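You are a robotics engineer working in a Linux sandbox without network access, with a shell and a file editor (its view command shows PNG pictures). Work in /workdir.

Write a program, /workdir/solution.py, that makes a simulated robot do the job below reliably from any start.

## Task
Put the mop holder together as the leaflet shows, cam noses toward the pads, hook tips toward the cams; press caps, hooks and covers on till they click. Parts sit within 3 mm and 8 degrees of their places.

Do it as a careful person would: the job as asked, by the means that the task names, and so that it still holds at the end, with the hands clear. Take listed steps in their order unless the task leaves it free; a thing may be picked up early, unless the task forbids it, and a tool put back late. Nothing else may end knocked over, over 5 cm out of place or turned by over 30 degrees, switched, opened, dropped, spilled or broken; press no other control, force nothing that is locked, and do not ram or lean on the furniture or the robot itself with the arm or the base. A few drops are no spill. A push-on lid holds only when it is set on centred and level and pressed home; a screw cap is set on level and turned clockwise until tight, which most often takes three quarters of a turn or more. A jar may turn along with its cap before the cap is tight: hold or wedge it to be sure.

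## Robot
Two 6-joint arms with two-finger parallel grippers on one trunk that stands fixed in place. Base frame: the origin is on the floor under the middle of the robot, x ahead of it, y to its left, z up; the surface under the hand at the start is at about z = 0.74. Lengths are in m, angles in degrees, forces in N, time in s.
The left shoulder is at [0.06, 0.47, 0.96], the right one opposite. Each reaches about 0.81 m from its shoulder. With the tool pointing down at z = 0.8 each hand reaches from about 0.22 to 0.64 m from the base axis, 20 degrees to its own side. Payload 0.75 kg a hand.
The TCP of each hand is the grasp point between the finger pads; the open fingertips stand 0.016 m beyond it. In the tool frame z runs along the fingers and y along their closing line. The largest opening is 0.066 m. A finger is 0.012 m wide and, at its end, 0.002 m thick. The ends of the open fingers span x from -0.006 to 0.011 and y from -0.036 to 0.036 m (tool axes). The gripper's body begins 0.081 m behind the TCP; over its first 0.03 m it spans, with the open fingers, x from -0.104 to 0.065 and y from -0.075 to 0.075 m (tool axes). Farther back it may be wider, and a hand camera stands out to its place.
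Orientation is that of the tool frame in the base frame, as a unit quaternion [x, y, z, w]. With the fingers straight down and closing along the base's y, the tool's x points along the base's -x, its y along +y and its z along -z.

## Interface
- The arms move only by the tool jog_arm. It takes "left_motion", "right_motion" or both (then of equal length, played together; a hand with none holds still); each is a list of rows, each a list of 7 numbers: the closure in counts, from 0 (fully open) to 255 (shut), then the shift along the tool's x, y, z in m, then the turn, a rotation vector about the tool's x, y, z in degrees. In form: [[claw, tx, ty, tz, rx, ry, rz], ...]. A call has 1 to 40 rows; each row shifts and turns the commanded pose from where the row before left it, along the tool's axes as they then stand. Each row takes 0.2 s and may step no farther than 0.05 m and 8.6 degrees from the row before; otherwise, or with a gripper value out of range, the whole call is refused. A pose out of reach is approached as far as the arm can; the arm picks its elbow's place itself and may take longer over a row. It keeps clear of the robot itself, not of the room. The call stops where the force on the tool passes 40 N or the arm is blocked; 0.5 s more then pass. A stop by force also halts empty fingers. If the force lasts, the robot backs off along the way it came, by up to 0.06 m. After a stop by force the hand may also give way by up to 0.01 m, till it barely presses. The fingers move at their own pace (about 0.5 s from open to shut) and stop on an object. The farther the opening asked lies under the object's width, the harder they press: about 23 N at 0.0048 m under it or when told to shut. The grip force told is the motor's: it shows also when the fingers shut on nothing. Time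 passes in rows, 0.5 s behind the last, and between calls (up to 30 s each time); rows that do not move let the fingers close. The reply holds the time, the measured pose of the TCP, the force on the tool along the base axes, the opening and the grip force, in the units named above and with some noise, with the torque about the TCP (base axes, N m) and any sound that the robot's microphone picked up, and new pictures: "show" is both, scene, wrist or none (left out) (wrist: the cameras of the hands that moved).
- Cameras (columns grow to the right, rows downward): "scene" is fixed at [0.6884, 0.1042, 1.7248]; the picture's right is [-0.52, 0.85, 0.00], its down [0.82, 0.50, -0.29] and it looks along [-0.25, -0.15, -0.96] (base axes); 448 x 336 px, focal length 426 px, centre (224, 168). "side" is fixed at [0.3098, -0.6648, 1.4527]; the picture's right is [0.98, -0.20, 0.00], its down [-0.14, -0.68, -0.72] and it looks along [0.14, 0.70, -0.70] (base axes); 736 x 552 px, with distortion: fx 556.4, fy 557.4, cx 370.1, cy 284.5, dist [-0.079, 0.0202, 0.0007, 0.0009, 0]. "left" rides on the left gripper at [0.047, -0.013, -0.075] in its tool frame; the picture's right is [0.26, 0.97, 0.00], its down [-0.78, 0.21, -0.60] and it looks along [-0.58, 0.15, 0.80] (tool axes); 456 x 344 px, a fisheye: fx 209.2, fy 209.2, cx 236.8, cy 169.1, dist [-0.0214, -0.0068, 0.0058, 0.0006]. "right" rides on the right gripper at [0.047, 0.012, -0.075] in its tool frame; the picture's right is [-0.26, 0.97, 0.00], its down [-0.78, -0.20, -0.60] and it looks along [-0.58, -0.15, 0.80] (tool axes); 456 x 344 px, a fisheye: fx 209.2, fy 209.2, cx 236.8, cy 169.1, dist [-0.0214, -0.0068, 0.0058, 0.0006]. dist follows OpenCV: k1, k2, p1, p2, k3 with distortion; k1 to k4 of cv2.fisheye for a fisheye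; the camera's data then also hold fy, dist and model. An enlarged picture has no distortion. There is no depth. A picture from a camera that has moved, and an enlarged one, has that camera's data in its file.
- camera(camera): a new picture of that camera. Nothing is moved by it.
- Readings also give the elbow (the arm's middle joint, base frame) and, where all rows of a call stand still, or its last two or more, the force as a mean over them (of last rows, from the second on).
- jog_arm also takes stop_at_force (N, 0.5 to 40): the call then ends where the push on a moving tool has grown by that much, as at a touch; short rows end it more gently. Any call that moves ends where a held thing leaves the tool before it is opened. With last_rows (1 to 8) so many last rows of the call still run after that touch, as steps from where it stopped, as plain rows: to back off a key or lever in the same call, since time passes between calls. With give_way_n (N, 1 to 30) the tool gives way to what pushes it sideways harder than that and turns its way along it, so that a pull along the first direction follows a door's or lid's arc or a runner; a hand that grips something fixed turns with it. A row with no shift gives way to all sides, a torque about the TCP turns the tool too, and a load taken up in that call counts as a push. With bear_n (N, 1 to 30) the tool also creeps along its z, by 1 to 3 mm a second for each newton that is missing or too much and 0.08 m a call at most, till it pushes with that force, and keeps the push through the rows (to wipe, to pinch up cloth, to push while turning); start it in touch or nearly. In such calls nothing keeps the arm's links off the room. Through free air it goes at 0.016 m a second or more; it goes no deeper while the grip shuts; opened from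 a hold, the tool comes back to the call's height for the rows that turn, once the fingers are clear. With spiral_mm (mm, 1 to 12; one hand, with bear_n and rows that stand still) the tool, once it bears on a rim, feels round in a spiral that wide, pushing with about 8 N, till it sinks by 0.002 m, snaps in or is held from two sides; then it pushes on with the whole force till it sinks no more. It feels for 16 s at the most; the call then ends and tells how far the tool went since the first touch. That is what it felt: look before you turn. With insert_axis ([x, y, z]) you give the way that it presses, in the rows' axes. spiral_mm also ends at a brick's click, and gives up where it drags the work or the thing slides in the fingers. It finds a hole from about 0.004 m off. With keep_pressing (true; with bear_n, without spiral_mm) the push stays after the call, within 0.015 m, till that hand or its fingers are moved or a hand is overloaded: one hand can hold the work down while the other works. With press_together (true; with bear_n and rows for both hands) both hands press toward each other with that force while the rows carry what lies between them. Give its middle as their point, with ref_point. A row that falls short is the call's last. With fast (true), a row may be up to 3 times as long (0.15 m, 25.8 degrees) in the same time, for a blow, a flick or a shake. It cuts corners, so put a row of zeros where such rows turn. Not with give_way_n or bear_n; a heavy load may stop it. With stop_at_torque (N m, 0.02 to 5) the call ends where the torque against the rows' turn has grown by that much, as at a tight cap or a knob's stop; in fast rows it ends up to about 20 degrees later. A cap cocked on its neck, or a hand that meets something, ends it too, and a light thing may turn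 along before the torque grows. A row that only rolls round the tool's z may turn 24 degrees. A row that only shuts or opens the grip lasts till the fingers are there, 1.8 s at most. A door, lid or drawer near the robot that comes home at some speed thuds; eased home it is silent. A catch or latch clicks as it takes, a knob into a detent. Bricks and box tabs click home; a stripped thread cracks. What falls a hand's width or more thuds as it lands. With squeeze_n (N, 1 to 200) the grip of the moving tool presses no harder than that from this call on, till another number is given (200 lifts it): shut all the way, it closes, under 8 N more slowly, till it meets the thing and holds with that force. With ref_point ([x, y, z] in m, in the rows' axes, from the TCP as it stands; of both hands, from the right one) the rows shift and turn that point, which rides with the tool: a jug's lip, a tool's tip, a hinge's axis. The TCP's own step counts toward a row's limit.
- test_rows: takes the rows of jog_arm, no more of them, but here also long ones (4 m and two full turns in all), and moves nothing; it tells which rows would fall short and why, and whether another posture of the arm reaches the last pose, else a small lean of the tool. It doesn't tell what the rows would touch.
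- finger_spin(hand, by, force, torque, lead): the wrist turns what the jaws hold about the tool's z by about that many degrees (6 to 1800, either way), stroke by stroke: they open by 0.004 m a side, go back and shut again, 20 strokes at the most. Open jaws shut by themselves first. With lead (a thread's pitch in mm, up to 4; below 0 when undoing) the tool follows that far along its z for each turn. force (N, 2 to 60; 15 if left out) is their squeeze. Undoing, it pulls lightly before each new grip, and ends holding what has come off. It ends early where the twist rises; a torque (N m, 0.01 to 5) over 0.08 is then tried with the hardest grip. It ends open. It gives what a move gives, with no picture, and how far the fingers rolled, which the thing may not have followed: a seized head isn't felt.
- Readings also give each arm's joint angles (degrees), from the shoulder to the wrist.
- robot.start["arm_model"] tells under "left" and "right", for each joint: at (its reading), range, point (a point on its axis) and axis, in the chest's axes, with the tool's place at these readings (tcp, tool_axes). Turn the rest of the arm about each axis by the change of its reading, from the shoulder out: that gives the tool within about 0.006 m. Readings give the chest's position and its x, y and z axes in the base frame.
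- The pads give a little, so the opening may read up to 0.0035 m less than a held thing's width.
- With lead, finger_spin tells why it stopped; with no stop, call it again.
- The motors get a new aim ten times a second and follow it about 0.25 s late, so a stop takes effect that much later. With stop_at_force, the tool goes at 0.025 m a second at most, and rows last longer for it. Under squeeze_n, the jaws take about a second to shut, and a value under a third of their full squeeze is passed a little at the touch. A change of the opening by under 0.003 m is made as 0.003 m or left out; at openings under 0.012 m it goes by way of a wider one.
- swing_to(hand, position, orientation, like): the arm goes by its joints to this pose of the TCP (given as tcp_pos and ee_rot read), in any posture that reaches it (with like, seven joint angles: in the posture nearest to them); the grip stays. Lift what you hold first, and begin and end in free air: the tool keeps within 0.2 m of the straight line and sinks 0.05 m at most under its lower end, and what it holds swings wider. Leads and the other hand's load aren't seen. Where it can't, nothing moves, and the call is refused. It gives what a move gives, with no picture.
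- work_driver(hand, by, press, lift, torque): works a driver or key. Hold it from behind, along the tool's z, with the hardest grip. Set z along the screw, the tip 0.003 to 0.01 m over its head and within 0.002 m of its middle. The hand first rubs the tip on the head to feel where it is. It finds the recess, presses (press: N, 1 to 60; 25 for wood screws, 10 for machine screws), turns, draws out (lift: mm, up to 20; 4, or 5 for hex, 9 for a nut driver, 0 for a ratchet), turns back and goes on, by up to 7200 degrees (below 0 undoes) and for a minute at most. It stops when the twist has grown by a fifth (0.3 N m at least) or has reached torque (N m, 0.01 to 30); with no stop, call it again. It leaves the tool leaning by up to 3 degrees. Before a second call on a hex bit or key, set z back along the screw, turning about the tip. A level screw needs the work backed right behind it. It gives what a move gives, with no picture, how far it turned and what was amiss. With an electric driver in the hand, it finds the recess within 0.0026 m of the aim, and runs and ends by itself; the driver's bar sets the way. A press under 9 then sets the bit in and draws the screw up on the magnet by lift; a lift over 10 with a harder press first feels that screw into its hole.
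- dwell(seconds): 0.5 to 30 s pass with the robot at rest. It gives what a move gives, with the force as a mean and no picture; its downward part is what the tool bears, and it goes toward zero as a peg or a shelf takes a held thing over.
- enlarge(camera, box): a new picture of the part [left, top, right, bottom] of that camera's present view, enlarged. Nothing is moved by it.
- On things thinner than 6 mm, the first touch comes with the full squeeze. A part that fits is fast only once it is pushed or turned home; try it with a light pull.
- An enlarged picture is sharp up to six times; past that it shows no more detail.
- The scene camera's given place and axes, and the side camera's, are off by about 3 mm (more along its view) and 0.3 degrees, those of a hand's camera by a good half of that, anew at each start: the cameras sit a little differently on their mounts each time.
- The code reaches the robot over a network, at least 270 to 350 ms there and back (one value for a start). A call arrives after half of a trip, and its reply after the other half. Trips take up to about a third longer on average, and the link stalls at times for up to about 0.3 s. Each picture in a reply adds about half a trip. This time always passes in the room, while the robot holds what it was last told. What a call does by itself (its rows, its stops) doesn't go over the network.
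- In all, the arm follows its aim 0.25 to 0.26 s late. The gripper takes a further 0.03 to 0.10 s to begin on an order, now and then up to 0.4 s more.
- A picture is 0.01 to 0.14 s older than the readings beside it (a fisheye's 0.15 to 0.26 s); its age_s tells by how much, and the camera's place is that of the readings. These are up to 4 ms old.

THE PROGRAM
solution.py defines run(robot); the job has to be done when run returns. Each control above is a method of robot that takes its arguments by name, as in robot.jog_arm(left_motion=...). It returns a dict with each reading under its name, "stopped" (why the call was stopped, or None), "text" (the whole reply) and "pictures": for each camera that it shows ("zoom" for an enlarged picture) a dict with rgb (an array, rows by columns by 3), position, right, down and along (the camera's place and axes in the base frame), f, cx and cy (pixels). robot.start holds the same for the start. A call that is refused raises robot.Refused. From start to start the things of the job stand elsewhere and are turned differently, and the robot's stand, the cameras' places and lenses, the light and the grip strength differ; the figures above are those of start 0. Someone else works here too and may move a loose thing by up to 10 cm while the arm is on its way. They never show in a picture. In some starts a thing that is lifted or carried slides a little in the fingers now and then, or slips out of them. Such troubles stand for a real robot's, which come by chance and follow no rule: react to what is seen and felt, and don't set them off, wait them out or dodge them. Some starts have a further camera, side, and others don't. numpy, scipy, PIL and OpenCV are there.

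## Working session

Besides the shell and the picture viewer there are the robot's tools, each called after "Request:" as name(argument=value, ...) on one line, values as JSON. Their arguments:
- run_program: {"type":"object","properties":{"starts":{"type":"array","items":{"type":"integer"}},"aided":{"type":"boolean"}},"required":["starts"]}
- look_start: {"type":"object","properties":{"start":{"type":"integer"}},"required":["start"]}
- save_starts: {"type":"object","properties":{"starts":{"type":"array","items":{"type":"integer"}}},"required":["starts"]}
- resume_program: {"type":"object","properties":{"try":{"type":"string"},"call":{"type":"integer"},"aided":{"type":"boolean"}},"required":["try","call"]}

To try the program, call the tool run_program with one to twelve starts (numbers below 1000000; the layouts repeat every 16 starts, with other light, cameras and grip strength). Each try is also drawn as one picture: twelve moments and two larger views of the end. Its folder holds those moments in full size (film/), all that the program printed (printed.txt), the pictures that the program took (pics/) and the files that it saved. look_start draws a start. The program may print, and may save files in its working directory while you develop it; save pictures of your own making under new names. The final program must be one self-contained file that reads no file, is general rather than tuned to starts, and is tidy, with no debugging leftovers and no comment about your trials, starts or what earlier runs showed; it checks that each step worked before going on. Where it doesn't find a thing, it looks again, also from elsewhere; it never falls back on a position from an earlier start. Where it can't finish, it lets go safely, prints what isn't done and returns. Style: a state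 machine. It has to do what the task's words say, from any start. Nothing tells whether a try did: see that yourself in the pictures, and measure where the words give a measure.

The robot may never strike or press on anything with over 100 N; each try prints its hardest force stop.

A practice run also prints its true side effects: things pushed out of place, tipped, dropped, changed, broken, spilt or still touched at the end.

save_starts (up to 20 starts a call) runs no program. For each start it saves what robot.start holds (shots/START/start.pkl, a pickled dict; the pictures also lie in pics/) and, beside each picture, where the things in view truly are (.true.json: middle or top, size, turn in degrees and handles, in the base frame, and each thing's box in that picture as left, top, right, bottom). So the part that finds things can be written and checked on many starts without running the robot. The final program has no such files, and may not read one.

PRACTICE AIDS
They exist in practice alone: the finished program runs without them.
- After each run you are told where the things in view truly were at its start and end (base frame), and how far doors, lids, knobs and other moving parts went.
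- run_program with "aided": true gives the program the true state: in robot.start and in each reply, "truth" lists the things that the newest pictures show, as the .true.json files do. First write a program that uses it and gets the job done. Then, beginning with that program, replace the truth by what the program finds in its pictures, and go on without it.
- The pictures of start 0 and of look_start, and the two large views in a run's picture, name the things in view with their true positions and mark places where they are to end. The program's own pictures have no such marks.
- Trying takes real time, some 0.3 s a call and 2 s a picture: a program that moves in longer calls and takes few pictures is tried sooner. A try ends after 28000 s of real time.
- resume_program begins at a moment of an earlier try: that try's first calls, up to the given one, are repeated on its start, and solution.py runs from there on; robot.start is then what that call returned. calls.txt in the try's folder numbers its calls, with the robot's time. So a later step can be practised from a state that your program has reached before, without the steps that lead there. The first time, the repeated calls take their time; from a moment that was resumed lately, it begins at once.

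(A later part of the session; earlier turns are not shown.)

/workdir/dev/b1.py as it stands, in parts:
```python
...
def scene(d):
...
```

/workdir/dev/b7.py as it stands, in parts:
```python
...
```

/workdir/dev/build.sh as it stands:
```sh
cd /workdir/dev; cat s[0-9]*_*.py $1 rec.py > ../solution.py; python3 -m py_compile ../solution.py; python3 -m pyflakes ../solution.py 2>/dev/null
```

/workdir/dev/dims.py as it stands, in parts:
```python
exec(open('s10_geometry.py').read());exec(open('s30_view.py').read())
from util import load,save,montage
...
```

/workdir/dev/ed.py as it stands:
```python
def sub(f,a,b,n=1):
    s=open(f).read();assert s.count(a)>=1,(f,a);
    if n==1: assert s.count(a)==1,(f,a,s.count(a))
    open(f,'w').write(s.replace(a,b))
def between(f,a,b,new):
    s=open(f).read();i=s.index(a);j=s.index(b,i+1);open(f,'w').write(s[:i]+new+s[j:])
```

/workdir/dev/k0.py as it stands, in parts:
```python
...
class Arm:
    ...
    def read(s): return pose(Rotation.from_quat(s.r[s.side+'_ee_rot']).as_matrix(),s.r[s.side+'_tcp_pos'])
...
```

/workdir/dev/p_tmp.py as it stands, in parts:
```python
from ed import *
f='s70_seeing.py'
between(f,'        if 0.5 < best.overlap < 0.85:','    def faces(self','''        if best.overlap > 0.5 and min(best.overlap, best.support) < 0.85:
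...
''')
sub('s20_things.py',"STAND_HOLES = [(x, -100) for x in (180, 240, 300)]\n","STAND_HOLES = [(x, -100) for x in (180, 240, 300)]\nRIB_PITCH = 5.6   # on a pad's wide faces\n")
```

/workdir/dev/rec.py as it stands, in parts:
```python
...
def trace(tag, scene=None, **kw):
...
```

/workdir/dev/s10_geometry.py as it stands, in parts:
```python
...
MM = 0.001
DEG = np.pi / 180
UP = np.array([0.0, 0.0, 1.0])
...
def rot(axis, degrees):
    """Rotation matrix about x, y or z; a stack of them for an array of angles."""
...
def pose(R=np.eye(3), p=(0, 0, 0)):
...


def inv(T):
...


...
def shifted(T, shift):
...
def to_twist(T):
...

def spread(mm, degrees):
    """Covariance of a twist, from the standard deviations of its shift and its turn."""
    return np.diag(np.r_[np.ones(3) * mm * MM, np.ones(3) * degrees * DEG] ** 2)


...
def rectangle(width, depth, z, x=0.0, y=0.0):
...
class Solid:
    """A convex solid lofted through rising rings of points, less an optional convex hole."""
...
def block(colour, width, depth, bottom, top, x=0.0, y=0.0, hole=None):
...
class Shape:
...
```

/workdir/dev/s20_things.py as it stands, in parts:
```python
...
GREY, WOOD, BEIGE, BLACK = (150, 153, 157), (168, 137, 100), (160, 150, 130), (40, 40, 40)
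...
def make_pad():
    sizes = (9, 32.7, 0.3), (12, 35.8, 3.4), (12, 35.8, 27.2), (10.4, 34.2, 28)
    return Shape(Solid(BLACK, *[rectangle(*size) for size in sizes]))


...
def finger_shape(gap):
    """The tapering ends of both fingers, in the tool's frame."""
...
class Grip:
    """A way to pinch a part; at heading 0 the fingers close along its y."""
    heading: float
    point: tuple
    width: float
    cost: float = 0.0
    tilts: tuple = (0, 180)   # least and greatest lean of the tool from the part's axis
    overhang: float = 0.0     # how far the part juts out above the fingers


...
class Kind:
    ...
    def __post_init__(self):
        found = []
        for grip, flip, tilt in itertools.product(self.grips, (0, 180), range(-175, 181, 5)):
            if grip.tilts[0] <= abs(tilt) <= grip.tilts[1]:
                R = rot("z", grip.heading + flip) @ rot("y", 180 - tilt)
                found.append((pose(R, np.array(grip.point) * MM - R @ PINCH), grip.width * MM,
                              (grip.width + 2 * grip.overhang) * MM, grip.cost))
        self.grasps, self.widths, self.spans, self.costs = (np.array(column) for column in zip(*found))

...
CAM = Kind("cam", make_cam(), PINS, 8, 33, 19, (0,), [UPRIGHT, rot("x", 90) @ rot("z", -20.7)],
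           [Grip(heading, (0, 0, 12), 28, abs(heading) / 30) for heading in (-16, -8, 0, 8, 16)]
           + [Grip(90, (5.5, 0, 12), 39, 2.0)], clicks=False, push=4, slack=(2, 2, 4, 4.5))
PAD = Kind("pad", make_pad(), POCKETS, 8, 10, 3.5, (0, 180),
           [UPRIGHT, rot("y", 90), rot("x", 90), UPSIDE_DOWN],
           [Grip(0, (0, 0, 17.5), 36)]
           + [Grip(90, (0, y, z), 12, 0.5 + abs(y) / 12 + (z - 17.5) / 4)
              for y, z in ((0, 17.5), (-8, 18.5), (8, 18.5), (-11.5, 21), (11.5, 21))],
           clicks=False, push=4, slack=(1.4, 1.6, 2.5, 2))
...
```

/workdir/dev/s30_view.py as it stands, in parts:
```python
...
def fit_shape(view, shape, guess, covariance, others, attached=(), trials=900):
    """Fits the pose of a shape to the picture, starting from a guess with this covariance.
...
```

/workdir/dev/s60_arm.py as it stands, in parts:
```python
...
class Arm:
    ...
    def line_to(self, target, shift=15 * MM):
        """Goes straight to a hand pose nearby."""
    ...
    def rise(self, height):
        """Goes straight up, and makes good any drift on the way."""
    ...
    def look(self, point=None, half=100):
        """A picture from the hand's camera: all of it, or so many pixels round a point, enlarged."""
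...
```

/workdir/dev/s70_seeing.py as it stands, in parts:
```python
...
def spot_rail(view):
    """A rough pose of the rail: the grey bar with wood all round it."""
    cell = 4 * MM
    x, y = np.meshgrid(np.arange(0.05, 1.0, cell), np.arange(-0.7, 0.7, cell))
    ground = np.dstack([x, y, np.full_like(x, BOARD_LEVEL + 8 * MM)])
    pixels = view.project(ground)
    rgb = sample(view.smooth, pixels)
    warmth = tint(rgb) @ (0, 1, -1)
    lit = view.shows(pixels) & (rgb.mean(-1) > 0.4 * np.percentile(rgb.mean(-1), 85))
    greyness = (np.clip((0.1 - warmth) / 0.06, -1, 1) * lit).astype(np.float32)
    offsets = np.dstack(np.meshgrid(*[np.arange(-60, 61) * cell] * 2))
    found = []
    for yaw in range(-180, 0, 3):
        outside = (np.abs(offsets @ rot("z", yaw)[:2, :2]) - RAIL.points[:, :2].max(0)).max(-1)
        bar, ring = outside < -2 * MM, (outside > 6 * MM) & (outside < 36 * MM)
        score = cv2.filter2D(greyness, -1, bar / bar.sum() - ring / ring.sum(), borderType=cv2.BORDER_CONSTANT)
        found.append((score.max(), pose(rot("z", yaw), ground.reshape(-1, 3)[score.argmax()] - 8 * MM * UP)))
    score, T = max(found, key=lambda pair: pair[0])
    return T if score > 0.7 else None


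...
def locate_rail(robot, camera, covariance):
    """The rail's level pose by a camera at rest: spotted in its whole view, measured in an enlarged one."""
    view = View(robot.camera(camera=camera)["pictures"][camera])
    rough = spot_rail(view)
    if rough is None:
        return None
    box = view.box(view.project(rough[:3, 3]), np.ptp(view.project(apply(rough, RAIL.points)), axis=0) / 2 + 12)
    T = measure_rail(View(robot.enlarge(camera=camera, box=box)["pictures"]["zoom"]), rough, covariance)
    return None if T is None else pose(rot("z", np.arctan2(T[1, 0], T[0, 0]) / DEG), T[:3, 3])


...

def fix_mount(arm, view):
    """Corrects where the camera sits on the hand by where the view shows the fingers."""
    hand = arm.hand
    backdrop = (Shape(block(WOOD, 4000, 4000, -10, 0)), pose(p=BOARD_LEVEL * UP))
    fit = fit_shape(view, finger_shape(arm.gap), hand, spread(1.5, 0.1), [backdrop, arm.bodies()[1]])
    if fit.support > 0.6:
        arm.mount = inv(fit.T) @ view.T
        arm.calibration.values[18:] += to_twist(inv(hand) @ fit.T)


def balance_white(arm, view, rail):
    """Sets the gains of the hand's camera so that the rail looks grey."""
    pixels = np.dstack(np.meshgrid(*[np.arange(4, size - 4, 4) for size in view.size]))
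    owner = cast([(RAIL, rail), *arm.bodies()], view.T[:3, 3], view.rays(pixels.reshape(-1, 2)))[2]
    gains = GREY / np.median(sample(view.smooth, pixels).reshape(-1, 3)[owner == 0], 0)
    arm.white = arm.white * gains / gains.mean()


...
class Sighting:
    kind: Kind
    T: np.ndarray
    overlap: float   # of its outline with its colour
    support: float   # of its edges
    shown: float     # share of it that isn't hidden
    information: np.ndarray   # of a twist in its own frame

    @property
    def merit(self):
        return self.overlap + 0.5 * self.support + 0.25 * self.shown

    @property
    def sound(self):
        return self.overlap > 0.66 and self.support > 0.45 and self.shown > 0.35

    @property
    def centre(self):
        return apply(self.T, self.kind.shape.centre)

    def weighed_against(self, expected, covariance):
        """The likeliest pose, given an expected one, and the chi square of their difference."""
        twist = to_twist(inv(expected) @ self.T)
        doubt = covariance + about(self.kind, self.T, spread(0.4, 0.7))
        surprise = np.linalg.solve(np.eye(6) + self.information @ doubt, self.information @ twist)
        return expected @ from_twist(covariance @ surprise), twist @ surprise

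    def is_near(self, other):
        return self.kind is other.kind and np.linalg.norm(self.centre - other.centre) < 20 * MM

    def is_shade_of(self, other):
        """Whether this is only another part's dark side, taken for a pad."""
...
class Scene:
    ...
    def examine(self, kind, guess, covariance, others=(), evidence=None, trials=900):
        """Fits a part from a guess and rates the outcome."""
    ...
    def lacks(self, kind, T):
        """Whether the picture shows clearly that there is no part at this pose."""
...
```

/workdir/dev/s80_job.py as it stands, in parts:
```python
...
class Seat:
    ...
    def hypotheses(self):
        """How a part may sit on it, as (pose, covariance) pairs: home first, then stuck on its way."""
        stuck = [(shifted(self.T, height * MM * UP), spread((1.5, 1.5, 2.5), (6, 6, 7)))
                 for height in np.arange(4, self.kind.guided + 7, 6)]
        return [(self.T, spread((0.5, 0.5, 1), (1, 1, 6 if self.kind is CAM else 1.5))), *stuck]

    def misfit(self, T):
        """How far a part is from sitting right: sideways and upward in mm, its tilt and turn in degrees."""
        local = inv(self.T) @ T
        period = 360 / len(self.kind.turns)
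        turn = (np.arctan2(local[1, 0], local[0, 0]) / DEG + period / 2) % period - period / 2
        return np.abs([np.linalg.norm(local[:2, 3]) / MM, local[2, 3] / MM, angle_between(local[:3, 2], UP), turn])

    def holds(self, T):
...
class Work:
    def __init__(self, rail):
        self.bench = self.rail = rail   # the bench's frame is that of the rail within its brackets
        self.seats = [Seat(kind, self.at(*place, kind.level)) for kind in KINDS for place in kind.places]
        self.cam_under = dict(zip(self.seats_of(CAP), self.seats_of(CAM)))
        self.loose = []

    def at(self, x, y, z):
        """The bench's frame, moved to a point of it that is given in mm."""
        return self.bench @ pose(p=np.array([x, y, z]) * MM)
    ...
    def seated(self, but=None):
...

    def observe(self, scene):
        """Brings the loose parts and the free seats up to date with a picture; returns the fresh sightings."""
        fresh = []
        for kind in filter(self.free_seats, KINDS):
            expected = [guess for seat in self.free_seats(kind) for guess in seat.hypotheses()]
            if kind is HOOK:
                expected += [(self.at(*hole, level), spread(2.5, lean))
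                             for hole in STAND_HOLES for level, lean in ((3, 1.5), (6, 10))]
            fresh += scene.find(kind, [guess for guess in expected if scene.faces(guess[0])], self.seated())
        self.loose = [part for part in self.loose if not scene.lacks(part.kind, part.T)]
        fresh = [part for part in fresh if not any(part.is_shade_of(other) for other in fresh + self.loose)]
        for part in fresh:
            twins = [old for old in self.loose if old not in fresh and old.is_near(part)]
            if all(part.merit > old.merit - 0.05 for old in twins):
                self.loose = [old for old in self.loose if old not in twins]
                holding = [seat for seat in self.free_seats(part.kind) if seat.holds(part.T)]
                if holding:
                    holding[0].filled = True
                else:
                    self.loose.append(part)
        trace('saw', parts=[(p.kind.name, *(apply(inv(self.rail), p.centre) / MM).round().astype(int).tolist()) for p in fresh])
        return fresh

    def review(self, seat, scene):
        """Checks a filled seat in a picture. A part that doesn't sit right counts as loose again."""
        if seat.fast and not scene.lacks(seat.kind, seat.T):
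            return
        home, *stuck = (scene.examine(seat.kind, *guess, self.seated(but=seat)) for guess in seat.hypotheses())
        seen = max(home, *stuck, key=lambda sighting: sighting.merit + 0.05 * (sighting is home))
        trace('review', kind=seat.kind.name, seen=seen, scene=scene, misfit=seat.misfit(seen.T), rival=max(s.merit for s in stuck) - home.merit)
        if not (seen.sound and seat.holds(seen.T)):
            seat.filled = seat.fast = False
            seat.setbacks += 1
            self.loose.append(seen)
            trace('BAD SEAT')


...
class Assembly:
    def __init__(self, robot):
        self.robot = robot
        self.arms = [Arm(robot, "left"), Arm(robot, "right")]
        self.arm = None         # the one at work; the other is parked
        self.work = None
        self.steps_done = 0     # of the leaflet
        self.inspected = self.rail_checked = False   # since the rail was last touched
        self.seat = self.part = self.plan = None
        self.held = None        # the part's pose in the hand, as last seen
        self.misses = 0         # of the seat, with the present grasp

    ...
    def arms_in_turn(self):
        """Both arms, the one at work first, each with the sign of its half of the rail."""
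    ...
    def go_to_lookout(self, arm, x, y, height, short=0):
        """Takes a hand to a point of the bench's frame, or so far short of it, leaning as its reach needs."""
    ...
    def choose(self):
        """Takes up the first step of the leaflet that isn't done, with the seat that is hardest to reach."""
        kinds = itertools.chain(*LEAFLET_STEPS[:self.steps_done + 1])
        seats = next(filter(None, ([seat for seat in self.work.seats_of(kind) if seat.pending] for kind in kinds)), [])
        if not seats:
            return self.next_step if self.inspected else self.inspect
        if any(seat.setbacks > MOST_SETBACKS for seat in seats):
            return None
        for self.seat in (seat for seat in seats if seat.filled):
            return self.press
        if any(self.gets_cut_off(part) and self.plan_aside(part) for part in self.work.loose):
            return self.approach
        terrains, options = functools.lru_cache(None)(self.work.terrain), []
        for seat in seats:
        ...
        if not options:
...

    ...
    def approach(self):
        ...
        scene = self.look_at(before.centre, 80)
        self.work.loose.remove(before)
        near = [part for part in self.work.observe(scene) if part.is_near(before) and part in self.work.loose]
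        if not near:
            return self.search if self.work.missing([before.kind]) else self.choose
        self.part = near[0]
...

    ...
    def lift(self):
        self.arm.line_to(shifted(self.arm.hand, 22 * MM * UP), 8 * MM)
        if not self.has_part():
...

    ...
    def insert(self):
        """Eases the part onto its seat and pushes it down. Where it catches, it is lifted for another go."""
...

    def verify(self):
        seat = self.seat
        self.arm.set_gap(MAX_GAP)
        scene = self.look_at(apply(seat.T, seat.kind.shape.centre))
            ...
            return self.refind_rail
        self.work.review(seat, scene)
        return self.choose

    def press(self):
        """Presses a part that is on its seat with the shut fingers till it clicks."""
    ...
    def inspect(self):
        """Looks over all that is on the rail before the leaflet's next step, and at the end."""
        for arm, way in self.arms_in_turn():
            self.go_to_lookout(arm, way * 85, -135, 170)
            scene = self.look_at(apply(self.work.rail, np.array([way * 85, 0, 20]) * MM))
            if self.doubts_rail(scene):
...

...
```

```bash
cd /workdir/dev && mkdir -p bak23 && cp s[0-9]*_*.py bak23/ && cat > /tmp/e1.py <<'EOF'
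import sys; sys.path.insert(0,'/workdir/dev')
from ed import *
f='s70_seeing.py'
between(f,'def fix_mount(','def balance_white(','''def fix_mount(arm, view):
    """Corrects where the camera sits on the hand by where the view, in shades of grey, shows the fingers."""
    view.T, view.smooth = arm.mount, np.dstack([view.smooth.mean(-1)] * 3)
    backdrop = Shape(block(GREY, 4000, 4000, 300, 310)), np.eye(4)
    fit = fit_shape(view, finger_shape(arm.gap), np.eye(4), spread(2.5, 0.1), [backdrop], trials=6000)
    if fit.support > 0.6:
        arm.mount = inv(fit.T) @ arm.mount
        arm.calibration.values[18:] += to_twist(fit.T)


''')
sub(f,'''    def is_near(self, other):''','''    @property
    def shows_turn(self):
        return np.linalg.inv(self.information + np.linalg.inv(spread(1, (1, 1, 30))))[5, 5] < (4 * DEG) ** 2

    def borrow_turn(self, earlier):
        """Where the picture doesn't show its turn about its axis, takes that from an earlier sighting."""
        local = inv(self.T) @ earlier.T
        if earlier.shows_turn and not self.shows_turn and local[2, 2] > 0.95:
            self.T = self.T @ pose(rot("z", heading(local)))

    def is_near(self, other):''')
sub(f,'pose(rot("z", np.arctan2(T[1, 0], T[0, 0]) / DEG), T[:3, 3])','pose(rot("z", heading(T)), T[:3, 3])')
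sub('s10_geometry.py','def spread(','''def heading(T):
    return np.arctan2(T[1, 0], T[0, 0]) / DEG


def spread(''')
f='s20_things.py'
sub(f,'''    return Shape(Solid(BLACK, *[rectangle(*size) for size in sizes]))''','''    ribs = block(BLACK, 12.9, 30, 11, 25.5)
    return Shape(Solid(BLACK, *[rectangle(*size) for size in sizes]), ribs)''')
s=open(f).read()
s=s.replace('at heading 0','at yaw 0').replace('    heading: float','    yaw: float').replace('grip.heading','grip.yaw').replace('Grip(heading,','Grip(yaw,').replace('abs(heading)','abs(yaw)').replace('for heading in','for yaw in')
open(f,'w').write(s)
f='s80_job.py'
between(f,'        stuck = [(shifted(self.T','    def misfit','''        stuck = [shifted(self.T, height * MM * UP) for height in np.arange(4, self.kind.guided + 7, 6)]
        if self.kind is PAD:
            stuck += [stuck[0] @ pose(rot("x", tilt)) for tilt in (-16, 16)]
        return [(self.T, spread((0.5, 0.5, 1), (1, 1, 6 if self.kind is CAM else 1.5))),
                *((T, spread((1.5, 1.5, 2.5), (6, 6, 7))) for T in stuck)]

''')
sub(f,'(np.arctan2(local[1, 0], local[0, 0]) / DEG + period / 2)','(heading(local) + period / 2)')
sub(f,'''    def observe(self, scene):
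        """Brings the loose parts and the free seats up to date with a picture; returns the fresh sightings."""''','''    def observe(self, scene, stale=None):
        """Brings the loose parts and the free seats up to date with a picture; returns the fresh sightings.

        A stale part is forgotten, whether the picture shows it again or not.
        """''')
sub(f,'''        fresh = [part for part in fresh if not any(part.is_shade_of(other) for other in fresh + self.loose)]
        for part in fresh:
            twins = [old for old in self.loose if old not in fresh and old.is_near(part)]
''','''        fresh = [part for part in fresh if not any(part.is_shade_of(other) for other in fresh + self.loose)]
        for part in fresh:
            if stale and stale.is_near(part):
                part.borrow_turn(stale)
            twins = [old for old in self.loose if old not in fresh and old.is_near(part)]
''')
sub(f,'''        self.loose = [part for part in self.loose if not scene.lacks(part.kind, part.T)]''','''        self.loose = [part for part in self.loose if part is not stale and not scene.lacks(part.kind, part.T)]''')
between(f,'    def review(self, seat, scene):','\n\n# -----','''    def fault(self, seat, scene):
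        """Checks a filled seat in a picture: a sighting of its part if that doesn't sit right, else None."""
        if seat.fast and not scene.lacks(seat.kind, seat.T):
            return None
        home, *stuck = (scene.examine(seat.kind, *guess, self.seated(but=seat)) for guess in seat.hypotheses())
        seen = max(home, *stuck, key=lambda sighting: sighting.merit + 0.05 * (sighting is home))
        trace('review', kind=seat.kind.name, seen=seen, scene=scene, misfit=seat.misfit(seen.T), rival=max(s.merit for s in stuck) - home.merit, turn=seen.shows_turn)
        return None if seen.sound and seat.holds(seen.T) else seen

    def review(self, seat, scene):
        """Counts a seat's part as loose again unless the picture shows it sitting right."""
        seen = self.fault(seat, scene)
        if seen:
            seat.filled = seat.fast = False
            seat.setbacks += 1
            self.loose.append(seen)
            self.faults += 1
            trace('BAD SEAT')
''')
sub(f,'''        self.loose = []

    def at(''','''        self.loose = []
        self.faults = 0

    def at(''')
sub(f,'''        self.inspected = self.rail_checked = False   # since the rail was last touched
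''','''        self.inspected = False      # since there was last something to do
        self.rail_checked = False   # since it was last touched
''')
sub(f,'self.inspected = self.rail_checked = False','self.rail_checked = False',2)
sub(f,'''            return self.next_step if self.inspected else self.inspect
''','''            return self.next_step if self.inspected else self.inspect
        self.inspected = False
''')
sub(f,'''        self.work.loose.remove(before)
        near = [part for part in self.work.observe(scene) if part.is_near(before) and part in self.work.loose]
        if not near:
''','''        near = [part for part in self.work.observe(scene, before) if part.is_near(before) and part in self.work.loose]
        if not near:
            arm.failures.append(before.T @ self.plan.grasp)
''')
sub(f,'''        self.arm.line_to(shifted(self.arm.hand, 22 * MM * UP), 8 * MM)''','''        self.arm.rise(22 * MM)''')
sub(f,'''    def verify(self):
''','''    def verify(self):
        """Looks whether the part sits right. From so close a pad is hard to judge, so it gets a second look."""
''')
sub(f,'''        self.work.review(seat, scene)
        return self.choose

    def press''','''        if seat.kind is PAD:
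            return self.inspect if self.work.fault(seat, scene) else self.choose
        self.work.review(seat, scene)
        return self.choose

    def press''')
sub(f,'''        """Looks over all that is on the rail before the leaflet's next step, and at the end."""
        for arm, way in self.arms_in_turn():
            self.go_to_lookout(arm, way * 85, -135, 170)
''','''        """Looks over all that is on the rail, and after each fault from another place."""
        x = (85, 55, 70)[self.work.faults % 3]
        for arm, way in self.arms_in_turn():
            self.go_to_lookout(arm, way * x, -135, 170)
''')
EOF
python3 /tmp/e1.py && grep -n "heading" s*_*.py | head -20 && sh build.sh && cat show.py | head -40; cat b1.py | head -30
```

```text
s10_geometry.py:67:def heading(T):
s70_seeing.py:44:    return None if T is None else pose(rot("z", heading(T)), T[:3, 3])
s70_seeing.py:134:            self.T = self.T @ pose(rot("z", heading(local)))
s80_job.py:37:        turn = (heading(local) + period / 2) % period - period / 2
from lib import *
from multiprocessing import Pool
K={k.name:k for k in KINDS};D=[d for d in pickle.load(open('/tmp/lean.pkl','rb')) if len(sys.argv)<2 or d['kind'] in sys.argv[1:]]
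def scene(d):
    v=mkview(d['rgb'],d['T'],d['focal'],d['middle']);return Scene(v,d['rail'],d['rail'],[(finger_shape(d['gap']),d['hand']),(palm_shape(d['gap']),d['hand'])],True)
def one(d):
    cv2.setNumThreads(1);t=time.time();S=[s for s in scene(d).find(K[d['kind']]) if np.linalg.norm(s.centre-d['p'])<0.03]
    if not S: return '%d:-'%d['call'],0,time.time()-t
    s=S[0];e=angle_between(s.T[:3,2],UP)-d['tilt'];de=np.linalg.norm(s.centre-d['p'])*1000;ok=abs(e)<8 and de<4.5
    return ('%d:%.0f/%.0f'%(d['call'],e,de))+('' if ok else '!(%.2f %.2f)'%(s.overlap,s.support)),1 if ok else -1,time.time()-t
if __name__=='__main__':
    R=Pool(2).map(one,D);last=None
    for d,r in zip(D,R):
        key=d['run'][2:].replace('_start','-'),d['kind']
        if key!=last: print('\n',*key,end=' ')
        last=key;print(r[0],end=' ')
    print('\n',[sum(r[1]==k for r in R) for k in(1,0,-1)],'%.1fs'%np.mean([r[2] for r in R]))
```

```bash
cd /workdir/dev && export OMP_NUM_THREADS=1 && cat show.py | head -30; ls /tmp/*.pkl; time python3 b1.py pad | tail -12 | cut -c1-400; time python3 b7.py | cut -c1-150
```

```text
from lib import *
def scenes(run):
    L=readlog(run);P={c:p for c,_,p in pics(L)};out={}
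    for e in L:
        if e['tag']=='look':
            v=View(P[e['call']],e['white']);v.T=e['hand']@e['mount'];e['view']=v;e['seen']=[];out[e['call']]=e
            e['hb']=[(finger_shape(e['gap']),e['hand']),(palm_shape(e['gap']),e['hand'])]
            K={k.name:k for k in KINDS};e['sb']=[(K[n].shape,T) for n,T in e['seated']];e['K']=K.get(e['kind'])
        if e['tag']=='seen' and e['call'] in out: out[e['call']]['seen'].append(({k.name:k for k in KINDS}[e['kind']],e['T'],e['what']))
    return out
if __name__=='__main__':
    S=scenes(sys.argv[1]);ims=[];half=int(os.environ.get('H',110));size=int(os.environ.get('S',280))
    for c in map(int,sys.argv[2:]):
        e=S[c];v=e['view']
        if os.environ.get('G'): v.rgb=255*(v.rgb/255)**0.6
        if e['seen']: k,T,_=e['seen'][0];ims.append(crop(v,[(k.shape,T) for k,T,_ in e['seen']],apply(T,k.shape.centre),half,size,e['hb']+[(RAIL,e['rail']),(BENCH,e['rail'])]))
        else: ims.append(cv2.resize(np.clip(v.rgb,0,255).astype(np.uint8),(size,size),interpolation=cv2.INTER_AREA))
        cv2.putText(ims[-1],str(c),(3,14),0,.5,(255,255,0))
    n=min(4,len(ims));ims+=[0*ims[0]]*(-len(ims)%n)
    cv2.imwrite('/tmp/a.png',np.vstack([np.hstack(ims[i:i+n]) for i in range(0,len(ims),n)])[...,::-1])
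/tmp/j.pkl
/tmp/lean.pkl
/tmp/log.pkl
/tmp/look.pkl
/tmp/mounts.pkl
/tmp/padlooks.pkl
/tmp/pads.pkl
/tmp/seatlooks.pkl

 0-59 pad 18:18/1!(0.88 0.91) 357:1/3 382:1/1 
 1-64 pad 326:-2/1 330:90/6!(0.93 1.00) 333:-5/7!(0.92 1.00) 336:-10/12!(0.88 0.97) 339:-5/7!(0.90 1.00) 342:-6/7!(0.91 1.00) 
 1-67 pad 62:-180/2!(0.91 0.83) 261:-0/1 332:-180/1!(0.95 0.84) 335:-180/2!(0.95 0.82) 367:51/11!(0.93 0.59) 370:91/18!(0.77 0.78) 376:-3/6!(0.86 0.75) 382:0/1 422:-4/2 427:-0/1 430:59/6!(0.91 0.66) 433:45/9!(0.90 0.51) 
 3-104 pad 18:-2/2 21:-0/2 285:-0/1 288:-1/1 292:-2/2 295:-1/1 298:16/2!(0.86 0.87) 301:-1/1 304:- 308:-2/2 311:-2/1 315:-2/3 
 3-107 pad 18:20/2!(0.89 0.90) 21:-0/2 333:-0/3 336:1/3 361:1/1 
 3-120 pad 18:-3/1 21:-1/2 279:-0/2 283:-0/2 286:- 289:2/3 296:-3/2 299:-0/2 324:1/1 
 3-84 pad 362:85/16!(0.78 0.70) 365:-6/4 
 3-88 pad 18:-3/1 21:-41/2!(0.95 0.83) 339:-1/4 345:- 349:-3/2 352:-2/2 355:-14/3!(0.84 0.87) 384:-3/7!(0.97 0.99) 387:-5/6!(0.98 0.96) 390:0/6!(0.97 0.95) 
 3-91 pad 18:-0/2 276:1/1 302:1/2 305:-5/2 
 [38, 3, 22] 1.2s
verify 87 alarms 15
[[ 0.08  0.04  0.06  0.    0.78  0.72 -0.08]
 [ 0.42  0.52  0.47  0.17  0.86  0.92  0.  ]
 [ 1.04  1.46  1.87  0.67  0.98  0.99  0.08]
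 [ 1.16  2.07  2.19  1.32  0.99  0.99  0.12]]
approach 18 alarms 2
[[ 0.04  0.    0.17  0.01  0.79  0.77 -0.04]
 [ 0.48  0.48  0.59  0.2   0.85  0.93 -0.  ]
 [ 0.77  1.35  1.77  0.89  0.97  0.98  0.04]
 [ 0.93  1.43  2.5   0.99  0.99  0.99  0.05]]
inspect 65 alarms 1
[[ 0.04  0.02  0.02  0.    0.71  0.85 -0.04]
 [ 0.14  0.18  0.36  0.2   0.8   0.92  0.  ]
 [ 0.3   0.4   0.78  0.84  0.88  0.98  0.04]
 [ 0.38  0.53  1.05  0.97  0.89  1.    0.07]]
73 396 10 0 [ 1.27  3.35  1.97  0.24  0.73  0.3   0.43  4.75 12.68 11.11  3.38]
73 413 10 0 [ 0.83  1.12  1.54  0.59  0.71  0.34  0.38  5.23 10.9  10.77  0.04]
82 349 4 18 [0.61 1.57 1.76 1.07 0.79 0.71 0.2  1.6  6.76 8.24 0.22]
82 352 4 18 [1.56 3.41 4.1  0.03 0.88 0.85 0.04 1.77 4.43 8.33 0.86]
82 454 5 19 [0.32 0.82 0.85 0.58 0.83 0.57 0.24 2.71 9.77 7.59 0.2 ]
82 457 5 19 [0.76 0.58 2.89 0.98 0.84 0.79 0.04 1.11 4.48 8.17 0.5 ]
82 460 5 19 [ 0.64  0.93  2.3   0.62  0.78  0.8   0.04  1.37  4.93 10.26  1.03]
84 362 4 15 [ 0.42  2.84  0.89  2.45  0.81  0.66  0.12  1.07  5.59 13.08  0.89]
84 365 4 15 [ 0.2   2.87  1.51  3.18  0.8   0.78  0.14  1.02  5.59 13.26  0.66]
real	0m40.910s
user	1m14.353s
sys	0m0.570s

real	0m31.272s
user	0m55.442s
sys	0m0.547s
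```

```bash
cd /workdir/dev && export OMP_NUM_THREADS=1 && sed 's/^from multiprocessing import Pool/from multiprocessing import Pool\nPAD.shape=Shape(PAD.shape.solids[0])/' b1.py > b1b.py && python3 b1b.py pad | tail -12 | cut -c1-400; cat b2.py b4.py | head -50
```

```text
 0-59 pad 18:18/1!(0.88 0.93) 357:1/3 382:1/1 
 1-64 pad 326:-2/1 330:91/5!(0.93 1.00) 333:-5/6!(0.92 0.97) 336:90/6!(0.91 0.96) 339:-5/6!(0.93 1.00) 342:-4/6!(0.91 0.97) 
 1-67 pad 62:-180/3!(0.91 0.97) 261:-0/1 332:-180/1!(0.95 0.99) 335:-180/2!(0.95 1.00) 367:50/10!(0.92 0.57) 370:91/18!(0.77 0.78) 376:-3/6!(0.86 0.75) 382:0/1 422:-4/2 427:-0/1 430:51/5!(0.90 0.66) 433:44/12!(0.90 0.57) 
 3-104 pad 18:-2/2 21:-0/3 285:-0/1 288:-1/1 292:-2/2 295:-1/1 298:16/2!(0.86 0.87) 301:-2/1 304:- 308:-2/2 311:-2/1 315:-2/3 
 3-107 pad 18:-0/2 21:-0/2 333:-0/3 336:1/3 361:1/1 
 3-120 pad 18:-3/1 21:-1/1 279:-0/2 283:-0/2 286:- 289:2/3 296:-3/2 299:-0/2 324:1/1 
 3-84 pad 362:162/15!(0.83 0.63) 365:-7/6!(0.78 0.90) 
 3-88 pad 18:-3/1 21:-41/2!(0.95 0.83) 339:-1/4 345:- 349:-3/2 352:-2/2 355:-14/3!(0.84 0.87) 384:-3/7!(0.97 0.97) 387:-5/6!(0.98 0.97) 390:0/6!(0.97 0.95) 
 3-91 pad 18:-0/2 276:1/1 302:1/2 305:-5/2 
 [38, 3, 22] 1.1s
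from show import *
out=[]
for d in sorted(glob.glob('/workdir/runs/02[03]*')):
    run=d.split('/')[-1]
    for c,e in scenes(run).items():
        for k,T,w in e['seen']:
            if k is PAD and w in('hover','held'):
                v=e['view'];out.append(dict(run=run,call=c,what=w,P=T,rgb=np.clip(v.rgb,0,255).astype(np.uint8),T=v.T,focal=v.focal,middle=v.middle,rail=e['rail'],gap=e['gap'],hand=e['hand']))
pickle.dump(out,open('/tmp/padlooks.pkl','wb'));print(len(out))
from lib import *
D=pickle.load(open('/tmp/padlooks.pkl','rb'))
def ribs(v,T,pitch=5.6):
    eye=unit(apply(inv(T),v.T[:3,3])-PAD.shape.centre)
    y,z=np.meshgrid(np.linspace(-2.5*pitch,2.5*pitch,80,endpoint=False),np.r_[np.linspace(18.5,26,20),np.linspace(2.3,9.8,20)])
    face=sample(v.smooth,v.project(apply(T,np.dstack([0*y+6*np.sign(eye[0]),y,z])*MM))).mean(-1)
    waves=np.exp(2j*np.pi*np.outer(y[0],(1,2,3))/pitch)*np.hanning(80)[:,None]
    strips=np.log(face+10).reshape(2,5,4,-1).mean(2)
    a,b=np.abs((strips-strips.mean(-1,keepdims=True))@waves).sum((1,2))
    return abs(eye[0]),a,b
for pitch in(5.3,5.6,5.9):
  R=np.array([ribs(mkview(d['rgb'],d['T'],d['focal'],d['middle']),d['P'],pitch) for d in D]);r=np.log(R[:,1]/R[:,2])
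  for lo,hi in((0,.15),(.15,.3),(.3,.5),(.5,1)):
    m=(R[:,0]>lo)&(R[:,0]<=hi);print(pitch,lo,m.sum(),np.percentile(r[m],(0,2,10,50,90)),np.percentile(R[m,1],(10,50)),np.percentile(R[m,2],(10,50,90)))
  if pitch==5.6: print([(d['run'][2:],d['call'],round(x,1)) for d,x,c in zip(D,r,R[:,0]) if c>.3 and x<.3])
```

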